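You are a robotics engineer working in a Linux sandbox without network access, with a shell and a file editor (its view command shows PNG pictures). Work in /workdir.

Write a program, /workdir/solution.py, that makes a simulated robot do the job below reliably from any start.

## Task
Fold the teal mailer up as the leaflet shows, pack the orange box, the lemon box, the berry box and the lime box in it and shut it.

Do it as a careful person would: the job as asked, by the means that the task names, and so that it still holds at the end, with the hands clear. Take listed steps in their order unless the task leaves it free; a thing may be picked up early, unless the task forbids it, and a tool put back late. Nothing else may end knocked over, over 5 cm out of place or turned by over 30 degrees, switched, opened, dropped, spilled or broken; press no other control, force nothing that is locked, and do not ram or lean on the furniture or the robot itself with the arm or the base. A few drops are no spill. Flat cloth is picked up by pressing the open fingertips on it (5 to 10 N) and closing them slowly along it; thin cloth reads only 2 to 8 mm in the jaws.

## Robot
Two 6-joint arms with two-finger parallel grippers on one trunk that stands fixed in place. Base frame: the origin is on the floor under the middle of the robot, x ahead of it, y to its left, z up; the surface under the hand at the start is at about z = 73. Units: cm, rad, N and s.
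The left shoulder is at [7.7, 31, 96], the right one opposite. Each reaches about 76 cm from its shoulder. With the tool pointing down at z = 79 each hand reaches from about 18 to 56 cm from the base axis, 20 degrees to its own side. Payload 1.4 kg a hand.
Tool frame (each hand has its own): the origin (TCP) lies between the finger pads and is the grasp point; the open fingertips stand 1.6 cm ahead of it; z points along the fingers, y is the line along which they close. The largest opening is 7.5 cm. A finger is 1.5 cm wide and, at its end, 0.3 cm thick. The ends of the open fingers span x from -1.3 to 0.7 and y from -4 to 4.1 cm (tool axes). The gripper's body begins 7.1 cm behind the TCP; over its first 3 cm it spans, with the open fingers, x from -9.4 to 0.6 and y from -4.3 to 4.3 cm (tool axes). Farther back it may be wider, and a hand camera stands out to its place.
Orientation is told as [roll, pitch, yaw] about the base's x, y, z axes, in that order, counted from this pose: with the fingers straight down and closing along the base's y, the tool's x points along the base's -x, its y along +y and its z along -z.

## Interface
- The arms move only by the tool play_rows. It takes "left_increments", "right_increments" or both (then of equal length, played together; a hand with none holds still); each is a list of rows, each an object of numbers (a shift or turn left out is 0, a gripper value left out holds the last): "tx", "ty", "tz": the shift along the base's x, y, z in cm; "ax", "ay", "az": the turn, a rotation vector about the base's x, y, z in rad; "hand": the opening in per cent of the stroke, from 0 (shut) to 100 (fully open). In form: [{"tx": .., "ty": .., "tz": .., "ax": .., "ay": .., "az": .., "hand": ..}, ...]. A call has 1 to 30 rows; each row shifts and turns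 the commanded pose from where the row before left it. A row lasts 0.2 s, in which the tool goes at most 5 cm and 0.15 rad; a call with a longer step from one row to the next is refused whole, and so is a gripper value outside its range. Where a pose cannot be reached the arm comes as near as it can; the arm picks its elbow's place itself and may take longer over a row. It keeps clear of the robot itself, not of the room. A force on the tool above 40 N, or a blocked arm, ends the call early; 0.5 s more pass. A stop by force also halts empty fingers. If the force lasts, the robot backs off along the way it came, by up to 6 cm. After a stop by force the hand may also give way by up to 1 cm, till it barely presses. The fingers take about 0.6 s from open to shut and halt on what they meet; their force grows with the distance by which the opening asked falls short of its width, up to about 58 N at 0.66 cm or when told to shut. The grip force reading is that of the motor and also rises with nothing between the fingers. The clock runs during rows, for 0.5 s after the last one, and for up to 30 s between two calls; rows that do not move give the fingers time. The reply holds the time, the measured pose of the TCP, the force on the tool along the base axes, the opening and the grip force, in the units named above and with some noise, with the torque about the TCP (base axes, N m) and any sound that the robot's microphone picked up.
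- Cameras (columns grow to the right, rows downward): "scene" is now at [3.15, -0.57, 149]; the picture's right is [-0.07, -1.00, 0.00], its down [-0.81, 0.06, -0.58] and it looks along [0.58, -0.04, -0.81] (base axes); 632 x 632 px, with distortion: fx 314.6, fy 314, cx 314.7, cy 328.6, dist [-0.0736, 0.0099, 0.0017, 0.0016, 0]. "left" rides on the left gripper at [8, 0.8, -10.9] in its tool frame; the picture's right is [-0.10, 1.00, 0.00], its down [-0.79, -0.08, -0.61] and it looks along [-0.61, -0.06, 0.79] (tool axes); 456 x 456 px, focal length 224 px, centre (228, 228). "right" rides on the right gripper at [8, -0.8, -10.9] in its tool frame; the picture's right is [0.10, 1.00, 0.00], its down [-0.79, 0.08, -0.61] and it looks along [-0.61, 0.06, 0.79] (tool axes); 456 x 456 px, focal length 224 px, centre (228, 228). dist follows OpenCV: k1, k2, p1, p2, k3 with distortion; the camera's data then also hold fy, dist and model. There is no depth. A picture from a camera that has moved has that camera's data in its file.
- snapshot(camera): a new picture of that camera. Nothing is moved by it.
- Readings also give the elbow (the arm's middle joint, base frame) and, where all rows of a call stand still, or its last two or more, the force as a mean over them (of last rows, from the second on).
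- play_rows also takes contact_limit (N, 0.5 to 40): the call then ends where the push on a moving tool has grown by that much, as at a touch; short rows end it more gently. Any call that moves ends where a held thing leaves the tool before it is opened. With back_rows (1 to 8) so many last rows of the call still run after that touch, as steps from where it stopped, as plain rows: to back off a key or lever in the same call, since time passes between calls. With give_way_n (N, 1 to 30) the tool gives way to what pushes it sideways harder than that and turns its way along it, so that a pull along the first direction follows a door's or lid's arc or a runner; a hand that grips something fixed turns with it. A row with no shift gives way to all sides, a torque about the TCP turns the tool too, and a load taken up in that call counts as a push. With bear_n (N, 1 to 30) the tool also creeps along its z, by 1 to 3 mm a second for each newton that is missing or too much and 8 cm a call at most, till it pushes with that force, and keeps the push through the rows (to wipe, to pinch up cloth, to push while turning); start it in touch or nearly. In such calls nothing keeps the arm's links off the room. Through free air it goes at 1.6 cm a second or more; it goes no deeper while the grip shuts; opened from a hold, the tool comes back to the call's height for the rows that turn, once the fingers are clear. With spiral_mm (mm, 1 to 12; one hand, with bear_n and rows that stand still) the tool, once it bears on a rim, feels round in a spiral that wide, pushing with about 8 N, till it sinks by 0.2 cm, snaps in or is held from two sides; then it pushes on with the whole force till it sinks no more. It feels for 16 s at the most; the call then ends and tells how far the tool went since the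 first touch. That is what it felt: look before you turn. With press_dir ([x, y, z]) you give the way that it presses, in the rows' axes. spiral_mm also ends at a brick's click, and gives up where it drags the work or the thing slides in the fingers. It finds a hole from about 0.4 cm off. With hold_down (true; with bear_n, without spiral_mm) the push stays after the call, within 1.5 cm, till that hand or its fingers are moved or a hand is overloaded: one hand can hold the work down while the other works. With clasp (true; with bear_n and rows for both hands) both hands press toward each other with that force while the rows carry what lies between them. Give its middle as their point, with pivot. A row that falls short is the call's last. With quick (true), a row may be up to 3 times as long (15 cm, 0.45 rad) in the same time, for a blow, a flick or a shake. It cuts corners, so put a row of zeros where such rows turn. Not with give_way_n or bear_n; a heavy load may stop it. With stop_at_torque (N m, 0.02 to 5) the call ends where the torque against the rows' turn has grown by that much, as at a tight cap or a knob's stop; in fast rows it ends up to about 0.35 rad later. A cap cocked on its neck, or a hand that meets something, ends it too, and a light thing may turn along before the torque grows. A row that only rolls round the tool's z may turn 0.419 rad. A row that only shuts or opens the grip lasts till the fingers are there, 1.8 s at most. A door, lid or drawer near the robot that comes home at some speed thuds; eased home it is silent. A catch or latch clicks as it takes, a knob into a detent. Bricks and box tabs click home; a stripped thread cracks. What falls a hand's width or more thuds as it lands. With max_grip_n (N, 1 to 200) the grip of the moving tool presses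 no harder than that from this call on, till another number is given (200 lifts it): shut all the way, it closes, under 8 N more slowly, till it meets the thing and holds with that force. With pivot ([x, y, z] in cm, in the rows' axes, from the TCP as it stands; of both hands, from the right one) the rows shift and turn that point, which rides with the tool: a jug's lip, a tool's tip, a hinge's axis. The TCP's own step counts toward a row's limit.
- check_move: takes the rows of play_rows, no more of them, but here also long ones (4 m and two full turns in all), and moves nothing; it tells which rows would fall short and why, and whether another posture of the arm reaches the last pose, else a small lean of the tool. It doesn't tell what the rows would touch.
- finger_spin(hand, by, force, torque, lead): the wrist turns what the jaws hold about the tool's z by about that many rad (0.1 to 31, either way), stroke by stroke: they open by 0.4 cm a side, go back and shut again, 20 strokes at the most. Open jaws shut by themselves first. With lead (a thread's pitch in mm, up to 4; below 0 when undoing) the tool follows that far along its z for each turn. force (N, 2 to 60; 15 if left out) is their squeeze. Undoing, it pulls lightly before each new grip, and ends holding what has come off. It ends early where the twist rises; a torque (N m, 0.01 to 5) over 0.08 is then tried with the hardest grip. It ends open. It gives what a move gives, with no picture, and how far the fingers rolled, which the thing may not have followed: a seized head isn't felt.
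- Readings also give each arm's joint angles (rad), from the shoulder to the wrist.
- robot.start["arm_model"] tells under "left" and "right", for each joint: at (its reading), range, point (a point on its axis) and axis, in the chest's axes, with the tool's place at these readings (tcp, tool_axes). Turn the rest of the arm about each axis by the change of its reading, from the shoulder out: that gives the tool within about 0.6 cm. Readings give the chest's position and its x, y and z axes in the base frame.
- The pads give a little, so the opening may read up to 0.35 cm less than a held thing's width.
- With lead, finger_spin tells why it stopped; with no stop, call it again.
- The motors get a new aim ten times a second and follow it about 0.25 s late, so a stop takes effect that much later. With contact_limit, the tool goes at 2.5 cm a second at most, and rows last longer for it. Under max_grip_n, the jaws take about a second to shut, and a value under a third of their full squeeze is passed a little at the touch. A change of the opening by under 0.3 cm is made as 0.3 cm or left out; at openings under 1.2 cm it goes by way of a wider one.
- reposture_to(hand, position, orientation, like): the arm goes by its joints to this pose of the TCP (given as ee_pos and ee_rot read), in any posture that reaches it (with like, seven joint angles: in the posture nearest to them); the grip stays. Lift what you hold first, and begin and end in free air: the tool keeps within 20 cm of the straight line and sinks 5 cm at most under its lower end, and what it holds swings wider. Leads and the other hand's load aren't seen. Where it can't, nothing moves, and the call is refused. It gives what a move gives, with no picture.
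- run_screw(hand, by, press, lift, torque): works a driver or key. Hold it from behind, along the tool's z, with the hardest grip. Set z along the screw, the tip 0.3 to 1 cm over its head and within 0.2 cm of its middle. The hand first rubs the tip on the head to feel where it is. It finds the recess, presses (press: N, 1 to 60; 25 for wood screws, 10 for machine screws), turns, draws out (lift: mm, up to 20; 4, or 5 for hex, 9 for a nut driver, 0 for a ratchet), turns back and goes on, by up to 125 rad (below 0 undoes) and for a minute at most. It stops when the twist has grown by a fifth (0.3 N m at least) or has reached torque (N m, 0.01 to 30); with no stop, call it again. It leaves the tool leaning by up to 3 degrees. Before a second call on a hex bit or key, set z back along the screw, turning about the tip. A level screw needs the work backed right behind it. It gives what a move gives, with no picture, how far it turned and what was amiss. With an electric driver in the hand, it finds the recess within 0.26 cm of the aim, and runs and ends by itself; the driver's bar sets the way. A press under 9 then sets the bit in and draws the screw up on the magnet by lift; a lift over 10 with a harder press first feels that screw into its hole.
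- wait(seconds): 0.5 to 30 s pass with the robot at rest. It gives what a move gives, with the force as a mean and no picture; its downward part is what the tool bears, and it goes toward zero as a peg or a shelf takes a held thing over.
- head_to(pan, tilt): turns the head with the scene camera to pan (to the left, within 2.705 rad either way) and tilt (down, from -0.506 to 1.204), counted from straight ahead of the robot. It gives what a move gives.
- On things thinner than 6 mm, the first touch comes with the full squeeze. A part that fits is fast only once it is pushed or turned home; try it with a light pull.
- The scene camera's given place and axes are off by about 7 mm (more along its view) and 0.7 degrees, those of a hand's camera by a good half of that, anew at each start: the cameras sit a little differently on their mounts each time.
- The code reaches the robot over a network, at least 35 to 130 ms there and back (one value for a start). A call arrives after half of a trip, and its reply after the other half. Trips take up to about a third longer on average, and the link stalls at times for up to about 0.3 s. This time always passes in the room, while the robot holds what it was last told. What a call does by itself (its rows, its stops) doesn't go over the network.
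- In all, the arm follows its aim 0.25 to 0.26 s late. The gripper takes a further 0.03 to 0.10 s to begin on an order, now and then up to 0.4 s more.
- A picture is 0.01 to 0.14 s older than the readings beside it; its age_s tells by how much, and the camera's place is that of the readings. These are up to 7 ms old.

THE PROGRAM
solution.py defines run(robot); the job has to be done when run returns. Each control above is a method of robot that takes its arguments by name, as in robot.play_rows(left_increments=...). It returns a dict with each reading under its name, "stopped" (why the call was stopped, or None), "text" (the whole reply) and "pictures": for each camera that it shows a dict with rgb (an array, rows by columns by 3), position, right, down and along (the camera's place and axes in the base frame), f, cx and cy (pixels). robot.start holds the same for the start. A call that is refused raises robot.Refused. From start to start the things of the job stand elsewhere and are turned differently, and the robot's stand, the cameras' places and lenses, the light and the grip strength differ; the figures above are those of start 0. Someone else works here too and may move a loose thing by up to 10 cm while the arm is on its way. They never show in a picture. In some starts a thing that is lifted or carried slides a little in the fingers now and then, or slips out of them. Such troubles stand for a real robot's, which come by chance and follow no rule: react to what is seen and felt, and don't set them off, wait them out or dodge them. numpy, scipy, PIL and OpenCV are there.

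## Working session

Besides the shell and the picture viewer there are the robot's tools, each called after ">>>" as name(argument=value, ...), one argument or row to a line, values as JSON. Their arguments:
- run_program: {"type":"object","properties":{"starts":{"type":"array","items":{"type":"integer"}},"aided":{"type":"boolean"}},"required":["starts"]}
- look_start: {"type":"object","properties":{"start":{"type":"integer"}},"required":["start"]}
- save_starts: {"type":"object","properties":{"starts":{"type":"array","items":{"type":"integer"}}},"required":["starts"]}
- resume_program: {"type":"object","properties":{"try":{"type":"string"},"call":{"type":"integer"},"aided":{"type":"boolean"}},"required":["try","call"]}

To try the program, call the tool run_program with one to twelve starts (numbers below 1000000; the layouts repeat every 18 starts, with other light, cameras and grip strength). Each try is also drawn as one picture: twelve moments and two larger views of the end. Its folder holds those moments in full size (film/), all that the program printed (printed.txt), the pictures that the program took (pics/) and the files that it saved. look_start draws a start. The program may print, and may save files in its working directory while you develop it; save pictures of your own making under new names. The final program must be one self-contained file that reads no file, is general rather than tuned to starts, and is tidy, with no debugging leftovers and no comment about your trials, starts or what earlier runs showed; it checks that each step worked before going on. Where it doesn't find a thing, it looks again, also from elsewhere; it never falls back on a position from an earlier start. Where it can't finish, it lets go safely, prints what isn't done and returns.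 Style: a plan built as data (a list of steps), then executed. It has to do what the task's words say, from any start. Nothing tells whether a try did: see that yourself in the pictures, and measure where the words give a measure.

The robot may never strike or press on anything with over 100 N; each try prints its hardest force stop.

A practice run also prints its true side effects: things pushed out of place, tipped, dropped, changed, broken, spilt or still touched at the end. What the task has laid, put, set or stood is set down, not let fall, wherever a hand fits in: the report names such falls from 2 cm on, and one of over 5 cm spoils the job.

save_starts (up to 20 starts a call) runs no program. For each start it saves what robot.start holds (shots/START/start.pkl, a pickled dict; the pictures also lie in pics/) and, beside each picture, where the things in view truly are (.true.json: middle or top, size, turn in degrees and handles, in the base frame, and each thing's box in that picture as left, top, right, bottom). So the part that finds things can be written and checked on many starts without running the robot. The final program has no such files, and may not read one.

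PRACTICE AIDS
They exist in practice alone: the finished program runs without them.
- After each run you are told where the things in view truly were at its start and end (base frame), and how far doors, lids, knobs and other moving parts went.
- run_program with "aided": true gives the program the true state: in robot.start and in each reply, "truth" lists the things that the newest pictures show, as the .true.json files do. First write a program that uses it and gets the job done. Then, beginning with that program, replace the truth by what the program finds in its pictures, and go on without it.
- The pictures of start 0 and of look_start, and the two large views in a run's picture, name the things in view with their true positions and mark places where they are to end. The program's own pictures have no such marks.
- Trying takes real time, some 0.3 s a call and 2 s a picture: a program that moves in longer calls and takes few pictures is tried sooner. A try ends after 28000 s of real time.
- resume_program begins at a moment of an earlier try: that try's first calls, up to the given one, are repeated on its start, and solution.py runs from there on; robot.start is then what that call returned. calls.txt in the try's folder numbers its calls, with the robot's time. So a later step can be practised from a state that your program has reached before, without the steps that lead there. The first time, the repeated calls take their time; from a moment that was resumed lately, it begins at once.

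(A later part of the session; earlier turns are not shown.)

```bash
cd /workdir; mv src/bb_boxes.py src/b_xboxes.py; time python3 /tmp/t3.py; cat dev/x8.py; cat dev/dbg.py dev/base.py dev/mk.sh; cat solution.py | tail -60
```

```text
 076_start1 oran 0.4,-0.1,0 s0.75 lemo 0.2,-0.3,-2 s0.75 berr 0.8,-0.5,0 s0.50 lime 0.2,-0.2,-0 s0.85 (np.float64(29.5), np.float64(73.0), np.float64(36.0)) 42.0 -1.0 t2.6
  hand oran [0.  0.4] s1.05  hand lemo [ 0.3 -0. ] s1.01  hand lime [0.4 0. ] s1.07
 076_start10 oran -0.3,-0.3,-0 s0.66 lemo -0.3,-0.2,-1 s0.64 berr -0.1,-0.2,4 s0.59 lime -0.3,-0.2,1 s0.91 (np.float64(24.0), np.float64(68.5), np.float64(31.0)) 38.0 -5.0 t2.2
  hand oran [ 0.2 -0.1] s1.06  hand berr [ 0.2 -0.3] s1.13  hand lime [ 0.3 -0.2] s1.14
 076_start11 oran -0.1,-0.1,0 s0.95 lemo -0.2,-0.1,-0 s0.72 berr -0.1,-0.1,0 s0.83 lime -0.2,-0.0,0 s1.13 (np.float64(19.0), np.float64(56.0), np.float64(26.0)) 31.0 -5.0 t2.0
  hand lemo [ 0.4 -0.2] s1.03  hand berr [0.1 0. ] s1.12
 076_start13 oran 0.3,-0.2,1 s0.62 lemo 0.5,-0.5,-0 s0.70 berr 0.5,-0.4,-6 s0.43 lime 0.6,-0.4,2 s0.78 (np.float64(19.5), np.float64(56.5), np.float64(41.0)) 31.0 4.0 t2.3
  hand oran [ 0.2 -0.1] s0.92  hand lemo [-0.7 -0.3] s1.08  hand berr [-0.   0.2] s1.10  hand lime [-1.  -0.6] s1.11
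 076_start15 oran 0.6,-0.0,0 s0.74 lemo 0.5,0.1,-0 s0.80 berr 0.4,0.5,-1 s0.58 lime 0.5,0.0,-0 s0.83 (np.float64(24.5), np.float64(71.0), np.float64(41.0)) 38.0 4.0 t2.0
  hand oran [0.2 0.2] s0.85  hand lemo [ 0.1 -0.5] s0.98  hand lime [-0.  -0.4] s1.01
 076_start2 oran 1.0,-0.1,-3 s0.58 lemo 1.0,-0.2,-1 s0.66 berr 1.3,-0.3,3 s0.61 lime 0.9,-0.2,0 s0.67 (np.float64(25.0), np.float64(66.5), np.float64(46.0)) 38.0 6.0 t2.0
  hand oran [-0.3  0.2] s1.02  hand lemo [-0.1 -0.6] s0.79  hand lime [-0. -0.] s1.11
0 or 0.68 le 0.39 be 0.68 li 0.56 | 1 or! 0.22 le 0.76 be 0.31 li 0.81 | 2 or 0.51 le 0.43 be 0.28 li 0.22 | 3 or! 0.19 le 0.26 be 0.22 li! 0.21 | 4 or! 0.59 le! 0.18 be! 0.46 li! 0.03 | 5 or 0.73 le 0.64 be! 0.16 li 0.79 | 6 or 0.82 le 0.84 be! 0.09 li 0.68 | 7 or! 0.39 le 0.64 be 0.68 li 0.47 | 8 or 0.47 le 0.34 be! 0.25 li 0.32 | 9 or 0.68 le! 0.67 be! 0.44 li! 0.40 | 10 or 0.68 le 0.57 be 0.65 li 0.57 | 11 or 0.90 le 0.68 be 0.31 li 1.05 | 12 or 0.52 le 0.78 be! 0.24 li 0.95 | 13 or 0.60 le 0.68 be 0.37 li 0.36 | 14 or 0.77 le 0.76 be 0.75 li 0.43 | 15 or 0.42 le 0.71 be! 0.11 li! 0.29 | 16 or 0.82 le 0.80 be 0.54 li! 0.25 | 17 or 0.80 le 0.65 be 0.69 li 0.74 | def box_grip(edge_point, axes, pitch, offset):
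    hand = axes @ tool_axes(0, pitch)
    corner = edge_point + axes @ (np.array([0.4, 0, 0.8]) + offset)
    return Pose(corner - 0.55 * min(pitch / 10, 1) * hand[:, 0], hand)
def grip_pose(place, half_turn, pitch, lean=0):
    x, y, yaw = place
    return box_grip(np.array([x, y, TABLE_Z]), about(UP, yaw + half_turn), pitch, np.zeros(3))
def stow(self,name,u,enter,tilt=0,drop=0):
    rig=self.rig
    for attempt in range(2):
        b=self.box(name); side='left' if b[1]>0 else 'right'; arm=rig.arms[side]; m=self.mailer
        s=np.sign(u); axes=m.axes@about([0,1,0],-s*tilt)@about(UP,-90)
        put=box_grip(m.place([u-s*1.6,.3,CARD+drop]),axes,37,np.array([0,s*1.6,0]))
        takes=[t for t in (grip_pose(b,h,37) for h in (0,180)) if arm.reaches([t,t.shifted(7*UP)])]
        if takes: break
        self.carry(side,*self.grips(side,b,(44,-24*SIDES[side],180))[0]); self.rest(side)
    take=takes[0]; at=lambda du,dv,dz,**k: put.shifted(m.axes@[du,dv,dz],**k)
    rig.move(side, take.shifted(7 * UP, opening=5.6, pace=None), take.shifted(2.5 * UP)); rig.settle(side)
    rig.move(side, take.shifted(0, pace=1.0)); rig.settle(side); rig.move(side, *[take.shifted(0, opening=0)] * 6, max_grip_n=15)
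    rig.move(side, take.shifted(3 * UP), at(22*SIDES[side]-u,-1.5,4, pace=None), at(16*SIDES[side]-u,-1.5,6.2-drop), at(enter-u,-1,6.2-drop,pace=3), holding=True); rig.look(side)
    rig.move(side, at(enter-u,0,5.5-drop), at(enter-u,0,2.3-drop), holding=True); rig.settle(side); self.note('over','x','y','yaw')
    rig.move(side, at(enter-u,0,1-drop,pace=.5), at(0,0,1-drop,pace=.4)); rig.settle(side); self.note('slid','x','y','yaw')
    rig.move(side, at(0,0,0,pace=.4)); self.note('down','x','y','yaw')
    rig.move(side, *[at(0,0,0,opening=3.7)]*3, at(-.25*s*tilt/7,0,2.5,pace=1), at(-.25*s*tilt/7,-2,7))
    rig.look(side); self.boxes(); self.rest(side); self.see()
def boxes(self):
    t=truth_of(self.rig.reply); m=Mailer({k:TRUTH[k] for k in('x','y','yaw')})
    print('   ',[(b['name'][:4],*np.round(m.local(b['centre']),1).tolist(),round(wrap(b['yaw']-m['yaw']-90,180))) for b in self.rig.reply['truth'] if b['name'].endswith(' box') and abs(m.local(b['centre'])[0])<9])
DevJob.stow=stow; DevJob.boxes=boxes
PLAN=[()]*58+[('stow','orange',-5.4,-4.6,13),('stow','lemon',5.4,4.6,13),('stow','berry',-2.15,-1.0,0,1.0),('stow','lime',1.6,1.6,0,0.2)]
def run(robot): drive(robot,DevJob,PLAN)


import pickle, time
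LOG=[]; TRUTH={}
SHORT={'front wall':'front','back wall':'back','lid':'lid','tuck flap':'tuck'}
for _s in SIDES:
    SHORT.update({f'{_s} front ear':f'{_s} front ear',f'{_s} back ear':f'{_s} back ear',f'{_s} outer wall':f'{_s} outer',f'{_s} wall top':f'{_s} rim',f'{_s} inner wall':f'{_s} inner',f'{_s} lid wing':f'{_s} wing'})
def truth_of(reply):
    v={}
    for t in reply.get('truth') or []:
        if t['name']=='teal mailer': v.update(x=t['centre'][0],y=t['centre'][1],yaw=t['yaw'],tilt=t['tilt'],z=t['centre'][2])
        elif t['name'][12:] in SHORT: v[SHORT[t['name'][12:]]]=t['now']
    return v
def brief(v):
    ab=lambda k:''.join(w[0] for w in k.split()) if ' ' in k else k
    return ' '.join(f'{ab(k)}={x:g}' for k,x in v.items() if abs(x)>=2 and k!='z' or k=='y')
def show(rig,m,tag,sides=('left','right')):
    s=f"{tag} t{rig.reply['time_s']:.0f}"
    for h in sides:
        a=rig.arms[h]
        s+=f" {h[0].upper()}{np.round(m.local(a.pose.tip),2)} e{np.round((a.pose.tip-a.goal.tip)@m.axes,1)} F{np.round(np.array(rig.reply[h+'_contact_force'])@m.axes).astype(int)}"
    snd=[str(v) for k,v in rig.reply.items() if 'sound' in k or 'hear' in k]
    print(s,'|',brief(truth_of(rig.reply)),*snd)
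def why(rig):
    t=rig.reply['text']; i=t.find('out of reach'); return t[i:i+160].split('\n')[0] if i>=0 else str(rig.reply['stopped'])
def tr(rig,*keys):
    t=truth_of(rig.reply); return ' '.join('%g'%t.get(k,np.nan) for k in keys)
class Counting:
    def __init__(s,robot,n): s.robot,s.n,s.start,s.Refused=robot,n,robot.start,robot.Refused
    def __getattr__(s,k):
        f=getattr(s.robot,k)
        def g(**kw):
            s.n+=1; r=f(**kw)
            TRUTH.update(truth_of(r))
            if k=='play_rows':
                LOG.append((s.n,kw,r)); del LOG[:-3]
                if r['stopped']:
                    for n,a,b in LOG[-1:]:
                        for h in SIDES:
                            if h+'_increments' in a:
                                R=a[h+'_increments']; print('   dbg',n,h,len(R),[[round(x[c],1) for c in('tx','ty','tz')] for x in R[:4]],b[h+'_ee_pos'],b[h+'_contact_force'],b[h+'_opening'],b[h+'_gripper_force'],'other',b[OTHER[h]+'_contact_force'],r['stopped'][:70])
            for key,v in r.items():
                if ('sound' in key or 'hear' in key or 'micro' in key) and v: print('   SOUND',key,v)
            return r
        return g
import io,base64
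import sys
def flat(o):
    if type(o).__name__ in('Job','DevJob','Rig','Arm','Chain','Mailer','Pose','Stance','Box','Table'): return ('@',type(o).__name__,{k:flat(v) for k,v in o.__dict__.items() if k not in('robot','reply','views')})
    if isinstance(o,dict): return {k:flat(v) for k,v in o.items()}
    if isinstance(o,list): return [flat(v) for v in o]
    return o
def unflat(o):
    if isinstance(o,tuple) and len(o)==3 and isinstance(o[0],str) and o[0]=='@':
        x=object.__new__(globals()[o[1]]); x.__dict__.update({k:unflat(v) for k,v in o[2].items()}); return x
    if isinstance(o,dict): return {k:unflat(v) for k,v in o.items()}
    if isinstance(o,list): return [unflat(v) for v in o]
    return o
def drive(robot,cls,plan,stop=None):
    ck=pickle.loads(base64.b64decode(CK)) if CK else None
    robot=Counting(robot,ck['n'] if ck else 0)
    if ck: job=unflat(ck['job']); job.rig.robot=robot; job.rig.reply=robot.start; job.rig.__dict__.setdefault('clicks',0); first=ck['k']
    else: job=cls(robot); first=0
    for k,step in list(enumerate(plan))[first:stop]:
        pickle.dump(dict(n=robot.n,k=k,job=flat(job)),open(f'ck{k}.pkl','wb'))
        print(f"[{k} c{robot.n}]",*step[:3],end=' ' if step[0] in('pinch','see','rest','hold','withdraw') else '\n')
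        try: getattr(job,step[0])(*step[1:])
        except Trouble as e:
            print('TROUBLE',str(e)[:60],why(job.rig)[:150]); break
    else:
        k=len(plan[:stop]); pickle.dump(dict(n=robot.n,k=k,job=flat(job)),open(f'ck{k}.pkl','wb')); print(f'[{k} call {robot.n}] end')
    return job
class DevJob(Job):
    def note(self,tag,*keys):
        s=''
        for h,a in self.rig.arms.items():
            p=self.mailer.local(a.pose.tip)
            if abs(p[0])<22 and p[1]>-13 and (h!=getattr(self,'holder',0)): s+=' %s(%.1f %.1f %.1f|%.1f %.1f %.1f o%.1f g%.0f F%.0f %.0f %.0f)'%(h[0].upper(),*p,*((a.pose.tip-a.goal.tip)@self.mailer.axes),a.opening,self.rig.reply[h+'_gripper_force'],*(np.array(self.rig.reply[h+'_contact_force'])@self.mailer.axes))
        t=truth_of(self.rig.reply)
        print('  ',tag,s,tr(self.rig,*keys) if keys else brief(t))
    def survey(self):
        rig=self.rig; self.rest(*SIDES)
        sv=rig.look('scene'); m,sc=find_blank(sv); views=[sv]
        for h in SIDES:
            for u,v,z,*st in ((0,0,17,-90,0,0,0),(5,12,12,-90,0,10,0),(3,2,10,0,0,0,0),(10,0,12,30,20,0,0),(6,-3,11,-120,0,25,180)):
                p=Stance(m,h,*st).at([u,v,z],opening=STROKE,pace=None)
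                if rig.arms[h].solve(p) is None: print('skip',h,u,v); continue
                rig.move(h,p); views.append(rig.look(h))
            self.rest(h)
        m,mi=calibrate(rig,views,m); self.mailer=m; rig.look('scene'); t=truth_of(rig.reply)
        print('cal',[(len(k),round(float(np.median(abs(k))),2)) for k in mi],brief(m.values)[:60],'truth',brief(t))
        self.gauge=(m['yaw']-t['yaw'],np.array([t['x'],t['y'],0]),np.array([m['x'],m['y'],0]))
    def see(self,snap=True):
        if snap: self.rig.look('scene')
        t=dict(TRUTH); g=self.gauge; t0=dict(t)
        if 'x' in t:
            p=about(UP,g[0])@(np.array([t['x'],t['y'],0])-g[1])+g[2]; t.update(x=p[0],y=p[1],yaw=t['yaw']+g[0])
        self.mailer=self.mailer.but({k:v for k,v in t.items() if k not in('z','tilt')}); print('   see',brief(t0))
    def box(self,name):
        self.rig.look('scene'); g=self.gauge
        t=[t for t in self.rig.reply['truth'] if t['name']==name+' box'][0]
        p=about(UP,g[0])@(np.array([*t['centre'][:2],0])-g[1])+g[2]; return (p[0],p[1],t['yaw']+g[0])
    def park(self,name,goal):
        b=self.box(name); side='left' if b[1]>0 else 'right'
        self.carry(side,*self.grips(side,b,goal)[0]); self.rest(side); print('  ',np.round(self.box(name),1))
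    def hold(self,side,*a,**k):
        self.holder=side; Job.hold(self,side,*a,**k)
    def withdraw(self,side):
        self.holder=0; Job.withdraw(self,side)
    def go(self,side,panel,keys,note=True,k=0.0,show=()):
        for a,b in zip(keys,keys[1:]):
            self.rig.move(side,*self.arc(side,panel,[a,b],k))
            if note: self.note('%d'%b[0],*show)
    def pause(self,s): self.rig.take(self.rig.robot.wait(seconds=s))
    def peek(self,*cams):
        t={}
        for c in cams or ('scene',): self.rig.look(c); t.update(truth_of(self.rig.reply))
        print('   peek',brief(t))
    def set(self,d): self.mailer=self.mailer.but(d)
#!/bin/sh
# mk.sh experiment [run step]
cd /workdir
cat src/[a-y]_*.py dev/dbg.py > solution.py
python - "$2" "$3" >> solution.py <<'P'
import sys,base64,glob,pickle
if sys.argv[1]:
    f=glob.glob(f'runs/{int(sys.argv[1]):03d}_*/ck{sys.argv[2]}.pkl')[0]; b=open(f,'rb').read()
    print('CK=',repr(base64.b64encode(b).decode())); print(f,'call',pickle.loads(b)['n'],file=sys.stderr)
else: print('CK=None')
P
cat dev/base.py "$1" >> solution.py
python -m py_compile solution.py
    x, y, _ = turned.origin + mailer.place(CENTRE) + shift - turned.place(CENTRE)
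    return turned.but({"x": x, "y": y})


import pickle, time, base64
TRUTH={}; BOXT={}; REC=[]
SHORT={'front wall':'front','back wall':'back','lid':'lid','tuck flap':'tuck'}
for _s in SIDES:
    SHORT.update({f'{_s} front ear':f'{_s} front ear',f'{_s} back ear':f'{_s} back ear',f'{_s} outer wall':f'{_s} outer',f'{_s} wall top':f'{_s} rim',f'{_s} inner wall':f'{_s} inner',f'{_s} lid wing':f'{_s} wing'})
def truth_of(reply):
    v={}
    for t in reply.get('truth') or []:
        if t['name']=='teal mailer': v.update(x=t['centre'][0],y=t['centre'][1],yaw=t['yaw'],tilt=t['tilt'])
        elif t['name'][12:] in SHORT: v[SHORT[t['name'][12:]]]=t['now']
        elif t['name'].endswith(' box'): BOXT[t['name'][:-4]]=(*t['centre'],t['yaw'],t['tilt'])
    return v
def ab(k): return ''.join(w[0] for w in k.split()) if ' ' in k else k
def brief(v): return ' '.join(f'{ab(k)}={x:.{1 if k in "xy" else 0}f}' for k,x in v.items() if abs(x)>=2 or k=='y')
class Counting:
    def __init__(s,robot,n): s.robot,s.n,s.start,s.Refused=robot,n,robot.start,robot.Refused
    def __getattr__(s,k):
        f=getattr(s.robot,k)
        def g(**kw):
            s.n+=1; r=f(**kw); TRUTH.update(truth_of(r)); s.last=r
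            if r.get('stopped') and 'left the tool' not in r['stopped']: print('   STOP',s.n,r['text'][r['text'].find('out of reach'):][:170] if 'reach' in r['stopped'] else r['stopped'][:90])
            if r.get('heard'): print('   heard',r['heard'])
            return r
        return g
TAG=['']
_look=Rig.look
def look(self,camera):
    v=_look(self,camera); p=self.robot.last['pictures'][camera]
    with open('rec.pkl','ab') as f:
        pickle.dump(dict(tag=TAG[0],n=self.robot.n,camera=camera,pic={k:x for k,x in p.items() if k!='rgb'},png=cv2.imencode('.png',p['rgb'])[1],joints=v.joints,told=v.told,
            position=v.position,axes=v.axes,truth=dict(TRUTH),seen=list(truth_of(self.robot.last)),boxes=dict(BOXT),errors=self.errors,
            tool={h:(a.pose.tip,a.pose.axes,a.opening) for h,a in self.arms.items()}),f)
    return v
Rig.look=look
def run(robot):
    robot=Counting(robot,0); rig=Rig(robot); t0=time.process_time()
    pickle.dump({k:v for k,v in robot.start.items() if k!='pictures'},open('start.pkl','wb'))
    def rest(*sides): rig.move_both({s:[Pose([28,-36*SIDES[s],99],tool_axes(-135*SIDES[s]),opening=STROKE,pace=None)] for s in sides})
    rig.take(robot.head_to(pan=0,tilt=1.0)); rest(*SIDES)
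    TAG[0]='first'; sv=rig.look('scene'); m,sc=find_blank(sv); views=[sv]
    c=m.place(CENTRE); virt=Mailer({'x':np.clip(c[0]-6,35,41),'y':np.clip(c[1],-8,8),'yaw':-90})
    for h in SIDES:
        for u,v,z,*st in ((0,0,17,-90,0,0,0),(5,10,12,-90,0,10,0),(10,0,12,30,20,0,0),(6,-2,11,-120,0,25,180)):
            p=Stance(virt,h,*st).at([u,v,z],opening=STROKE,pace=None)
            if rig.arms[h].solve(p) is None: print('skip',h,u,v); continue
            rig.move(h,p); views.append(rig.look(h))
        rest(h)
    m,mi=calibrate(rig,[[m,*views]])
    print(round(sc,2),[(len(k),round(float(np.median(abs(k))),2)) for k in mi],brief(m.values),'truth',brief(TRUTH),round(time.process_time()-t0))
    TAG[0]='cal'; rig.look('scene')
    for name,(x,y,z,yaw,_) in list(BOXT.items()):
        h='left' if y>0 else 'right'
        for pitch,half in itertools.product((37,24,12),(0,180)):
            p=box_grip(np.array([x,y,TABLE_Z]),about(UP,yaw+half),pitch).shifted(7*UP,opening=6.5,pace=None)
            if rig.arms[h].reaches([p]) and abs((p.tip+p.axes@[8,0,-12.5])[1])<41:
                rig.move(h,p); TAG[0]='box '+name; rig.look(h); rest(h); break
real	0m53.029s
user	0m52.224s
sys	0m0.929s
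```

View /tmp/g.png

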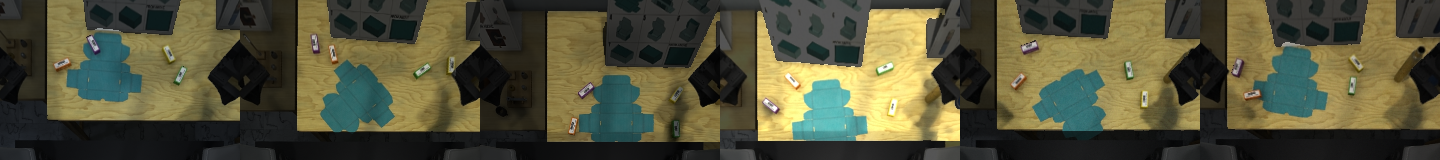

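```bash
cd /workdir; cat dev/off.py dev/k.py; cat dev/base.py | head -0; ls runs/074_start5 runs/074_start5/pics | head -30; nproc; free -g | head -2
```

```text
import pickle,sys
exec(''.join(open(f'/workdir/{f}').read() for f in ('src/a_geom.py','src/b_vision.py','src/c_robot.py','src/d_cal.py','src/e_job.py','dev/dbg.py')))
START=pickle.load(open('/workdir/shots/0/start.pkl','rb'))
ARMS={h:Arm(START,h) for h in SIDES}
from scipy.spatial import cKDTree
def _box(x0,x1,y0,y1,s0,s1,h=0.6):
    g=lambda a,b:np.linspace(a,b,max(2,int((b-a)/h)+1))
    P=np.stack(np.meshgrid(g(x0,x1),g(y0,y1),g(s0,s1),indexing='ij'),-1)
    k=np.zeros(P.shape[:3],bool); k[[0,-1]]=k[:,[0,-1]]=k[:,:,[0,-1]]=True
    return P[k]
def _finger():
    P=[]
    for s in np.arange(0,8.71,0.3):
        w=np.interp(s,[0,5.1,6.2,6.9],[1.1,4.6,6.6,9.9]); t=np.interp(s,[0,2,3.5,5,7,8.7],[.25,.55,1.0,1.7,2.7,2.9])
        for x in np.linspace(0.55-w,0.55,int(w/.35)+2): P+=[(x,0,s),(x,t,s)]
        for y in np.arange(.3,t,.35): P+=[(.55,y,s),(.55-w,y,s)]
    return np.array(P)
FING=_finger()
_a=np.linspace(0,2*np.pi,20,endpoint=False)
PARTS={'body':_box(-9.4,.6,-4.5,4.5,8.7,11.5),'motor':np.array([(-4.4+3*np.cos(a),3*np.sin(a),s) for a in _a for s in np.arange(11.5,19,1)]),
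 'cam':np.vstack([_box(6.5,9.8,-2,2,11,14.2),_box(-1,7,-.4,.4,12.3,13)])}
_sph=unit(np.random.default_rng(0).normal(size=(80,3)))
def cloud(h,pose,op,near=None):
    f=lambda P:pose.tip+(P*[1,1,-1])@pose.axes.T
    C={k:f(v) for k,v in PARTS.items()}
    F=np.vstack([FING+[0,op/2,0],FING*[1,-1,1]-[0,op/2,0]])
    C['tip']=f(F[F[:,2]<1.6]); C['fing']=f(F[F[:,2]>=1.6])
    q=ARMS[h].solve(pose,near,margin=0.0)
    if q is not None:
        p=ARMS[h].chain.links(q)[2]
        C['wrist']=np.vstack([c+3.8*_sph for c in (p[3],p[4],p[5],(p[3]+p[4])/2,(p[4]+p[5])/2)])
        C['arm']=np.vstack([p[k]+t*(p[k+1]-p[k])+3.5*_sph[:40] for k in (1,2) for t in np.linspace(0,1,8)])
    return C,q
def pdist(P,name,fr):
    rot,sh=fr[name]; L=(P-sh)@rot; O=PANELS[name][3][:,:2]; A,B=O,np.roll(O,-1,0); d=B-A
    t=np.clip(((L[:,None,:2]-A)*d).sum(-1)/(d*d).sum(-1),0,1); e=np.linalg.norm(L[:,None,:2]-A-t[...,None]*d,axis=-1).min(1)
    c=((A[:,1]>L[:,1:2])!=(B[:,1]>L[:,1:2]))&(L[:,:1]<A[:,0]+(L[:,1:2]-A[:,1])*d[:,0]/(d[:,1]+1e-12))
    return np.hypot(np.where(c.sum(1)%2==1,0,e),L[:,2])
def check(m,hands,tag='',lim=0.6,quiet=False):
    "hands: side -> (pose, opening)"
    fr=m.frames(); out=[]; Cs={}
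    for h,(pose,op) in hands.items():
        C,q=cloud(h,pose,op); Cs[h]=C
        if q is None: out.append(f'{h[0]}:UNREACH')
        else:
            lo,hi=ARMS[h].chain.limits.T; lo=lo.copy(); lo[2]=.35; mg=np.degrees(np.minimum(q-lo,hi-q))
            if mg.min()<8: out.append(f'{h[0]}:j{mg.argmin()}={mg.min():.0f}')
        for k,P in C.items():
            z=P[:,2].min()-TABLE_Z
            if k not in('tip','fing') and z<2 or k=='fing' and z<0.3: out.append(f'{h[0]}.{k}-table {z:.1f}')
            if k in('wrist','motor','body','cam'):
                d=np.hypot(np.maximum(P[:,0]-16,0),np.maximum(np.abs(P[:,2]-89)-1.5,0)).min()
                if d<3: out.append(f'{h[0]}.{k}-plate {d:.1f}')
            if k=='tip': continue
            for n in PANELS:
                d=pdist(P,n,fr).min()
                if d<lim: out.append(f"{h[0]}.{k}-{''.join(w[0] for w in n.split()) if ' ' in n else n} {d:.1f}")
    if len(Cs)==2:
        d=cKDTree(np.vstack(list(Cs['left'].values()))).query(np.vstack(list(Cs['right'].values())))[0].min()
        if d<4: out.append(f'HANDS {d:.1f}')
    if not quiet: print(tag,'; '.join(out) or 'ok')
    return Cs,out
def draw(scenes,path='/tmp/g.png',sc=7):
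    rows=[]
    for m,hands in scenes:
        Cs,_=check(m,hands,quiet=True); row=[]
        for ia,ib,ca,cb in((0,2,0,12),(1,2,0,12),(0,1,0,0)):
            im=np.full((46*sc if 0 else 40*sc,56*sc,3),255,np.uint8)
            px=lambda P:np.round(np.c_[(m.local(P)[:,ia]-ca+28)*sc,(20-m.local(P)[:,ib]+cb)*sc]).astype(np.int32)
            for h,C in Cs.items():
                for k,P in C.items():
                    if k!='arm':
                        for p in px(P): cv2.circle(im,tuple(map(int,p)),0,(200,0,0) if h=='left' else (0,0,200),-1)
            for O in m.outlines().values(): cv2.polylines(im,[px(O)],True,(0,130,0),1)
            row.append(im)
        rows.append(np.hstack(row))
    cv2.imwrite(path,np.vstack(rows)[...,::-1])
def hp(m,h,p,yaw=0,pitch=0,lean=0,toward=90,op=0,finger=0):
    return Stance(m,h,yaw,pitch,lean,toward).at(p,finger=finger),op
import json,glob
from PIL import Image
def loadpic(path):
    d=json.load(open(path[:-4]+'.json')); d['rgb']=np.array(Image.open(path).convert('RGB')); return d
def loadview(path,start,arms,near=None):
    cam=path[:-4].split('_')[-1]; pic=loadpic(path); v=View(cam,pic)
    if cam!='scene':
        p0=start['pictures'][cam]; v0=View(cam,p0); a=arms[cam]
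        t,R=a.chain.pose(np.array(start[f'{cam}_joint angles'])[JOINTS])
        Rm=R.T@v0.axes; pm=R.T@(v0.position-t)
        Rt=v.axes@Rm.T; a.joints,miss=a.chain.solve(v.position-Rt@pm,Rt,MIDDLE); a.lead=np.zeros(6); v.ride_on(a)
    return v
def overlay(v,m,sc=1):
    im=cv2.resize(v.rgb,None,fx=sc,fy=sc,interpolation=cv2.INTER_CUBIC)
    for O in m.outlines().values():
        D=np.vstack([np.linspace(a,b,8) for a,b in zip(O,np.roll(O,-1,0))])
        if ((D-v.position)@v.axes[:,2]).min()>1: cv2.polylines(im,[np.round(((v.project(D)+.5)*sc-.5)*16).astype(np.int32)],True,(255,0,0),1,cv2.LINE_AA,4)
    return im
class Fake:
    def __init__(s,start): s.start=start
exec(open('/workdir/dev/off.py').read())
m=Mailer(dict(x=38.5,y=0,yaw=-90,back=85,front=84)).but({'right wing':22})
def sweep(m,side,panel,K,other=None,op=0):
    for k in K:
        mm=m.but({panel:k[0]}); p,_=outside(mm,side,panel,*k[1:4])
        H={side:(Stance(mm,side,*k[4:]).at(p),op)}
        if other: H[OTHER[side]]=other
        check(mm,H,f'{k[0]} {p.round(1)}',lim=.3)
def score(mm,side,pose,op,panel,skip=(),wings=(0,25)):
    C,q=cloud(side,pose,op)
    if q is None: return -9,'reach'
    lo,hi=ARMS[side].chain.limits.T; lo=lo.copy(); lo[2]=.35
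    S={'joint':np.degrees(np.minimum(q-lo,hi-q)).min()/5}
    P=np.vstack([C[k][::3] for k in('body','cam','motor')]+[C['fing'][::4]]); 
    S['table']=min(C[k][:,2].min() for k in('body','cam','motor','wrist'))-TABLE_Z-.5
    W=np.vstack([C[k] for k in('wrist','motor','body','cam')]); S['plate']=np.hypot(np.maximum(W[:,0]-16,0),np.maximum(np.abs(W[:,2]-89)-1.5,0)).min()-2
    fr=mm.frames()
    for n in PANELS:
        if n not in skip and n!=panel and n!='floor' and not n.startswith(OTHER[side]) and not(n.split()[-1] in('outer','rim','inner') and mm[side+' outer']==0): S[n]=pdist(P,n,fr).min()
    k=min(S,key=S.get); return S[k],k
runs/074_start5:
calls.txt
ck70.pkl
ck71.pkl
ck72.pkl
ck73.pkl
film
film.png
pics
printed.txt
solution.py

runs/074_start5/pics:
601_scene.json
601_scene.png
603_scene.json
603_scene.png
608_scene.json
608_scene.png
612_scene.json
612_scene.png
614_scene.json
614_scene.png
615_scene.json
615_scene.png
626_scene.json
626_scene.png
628_scene.json
628_scene.png
630_scene.json
2
               total        used        free      shared  buff/cache   available
Mem:               3           0           3           0           0           3
```

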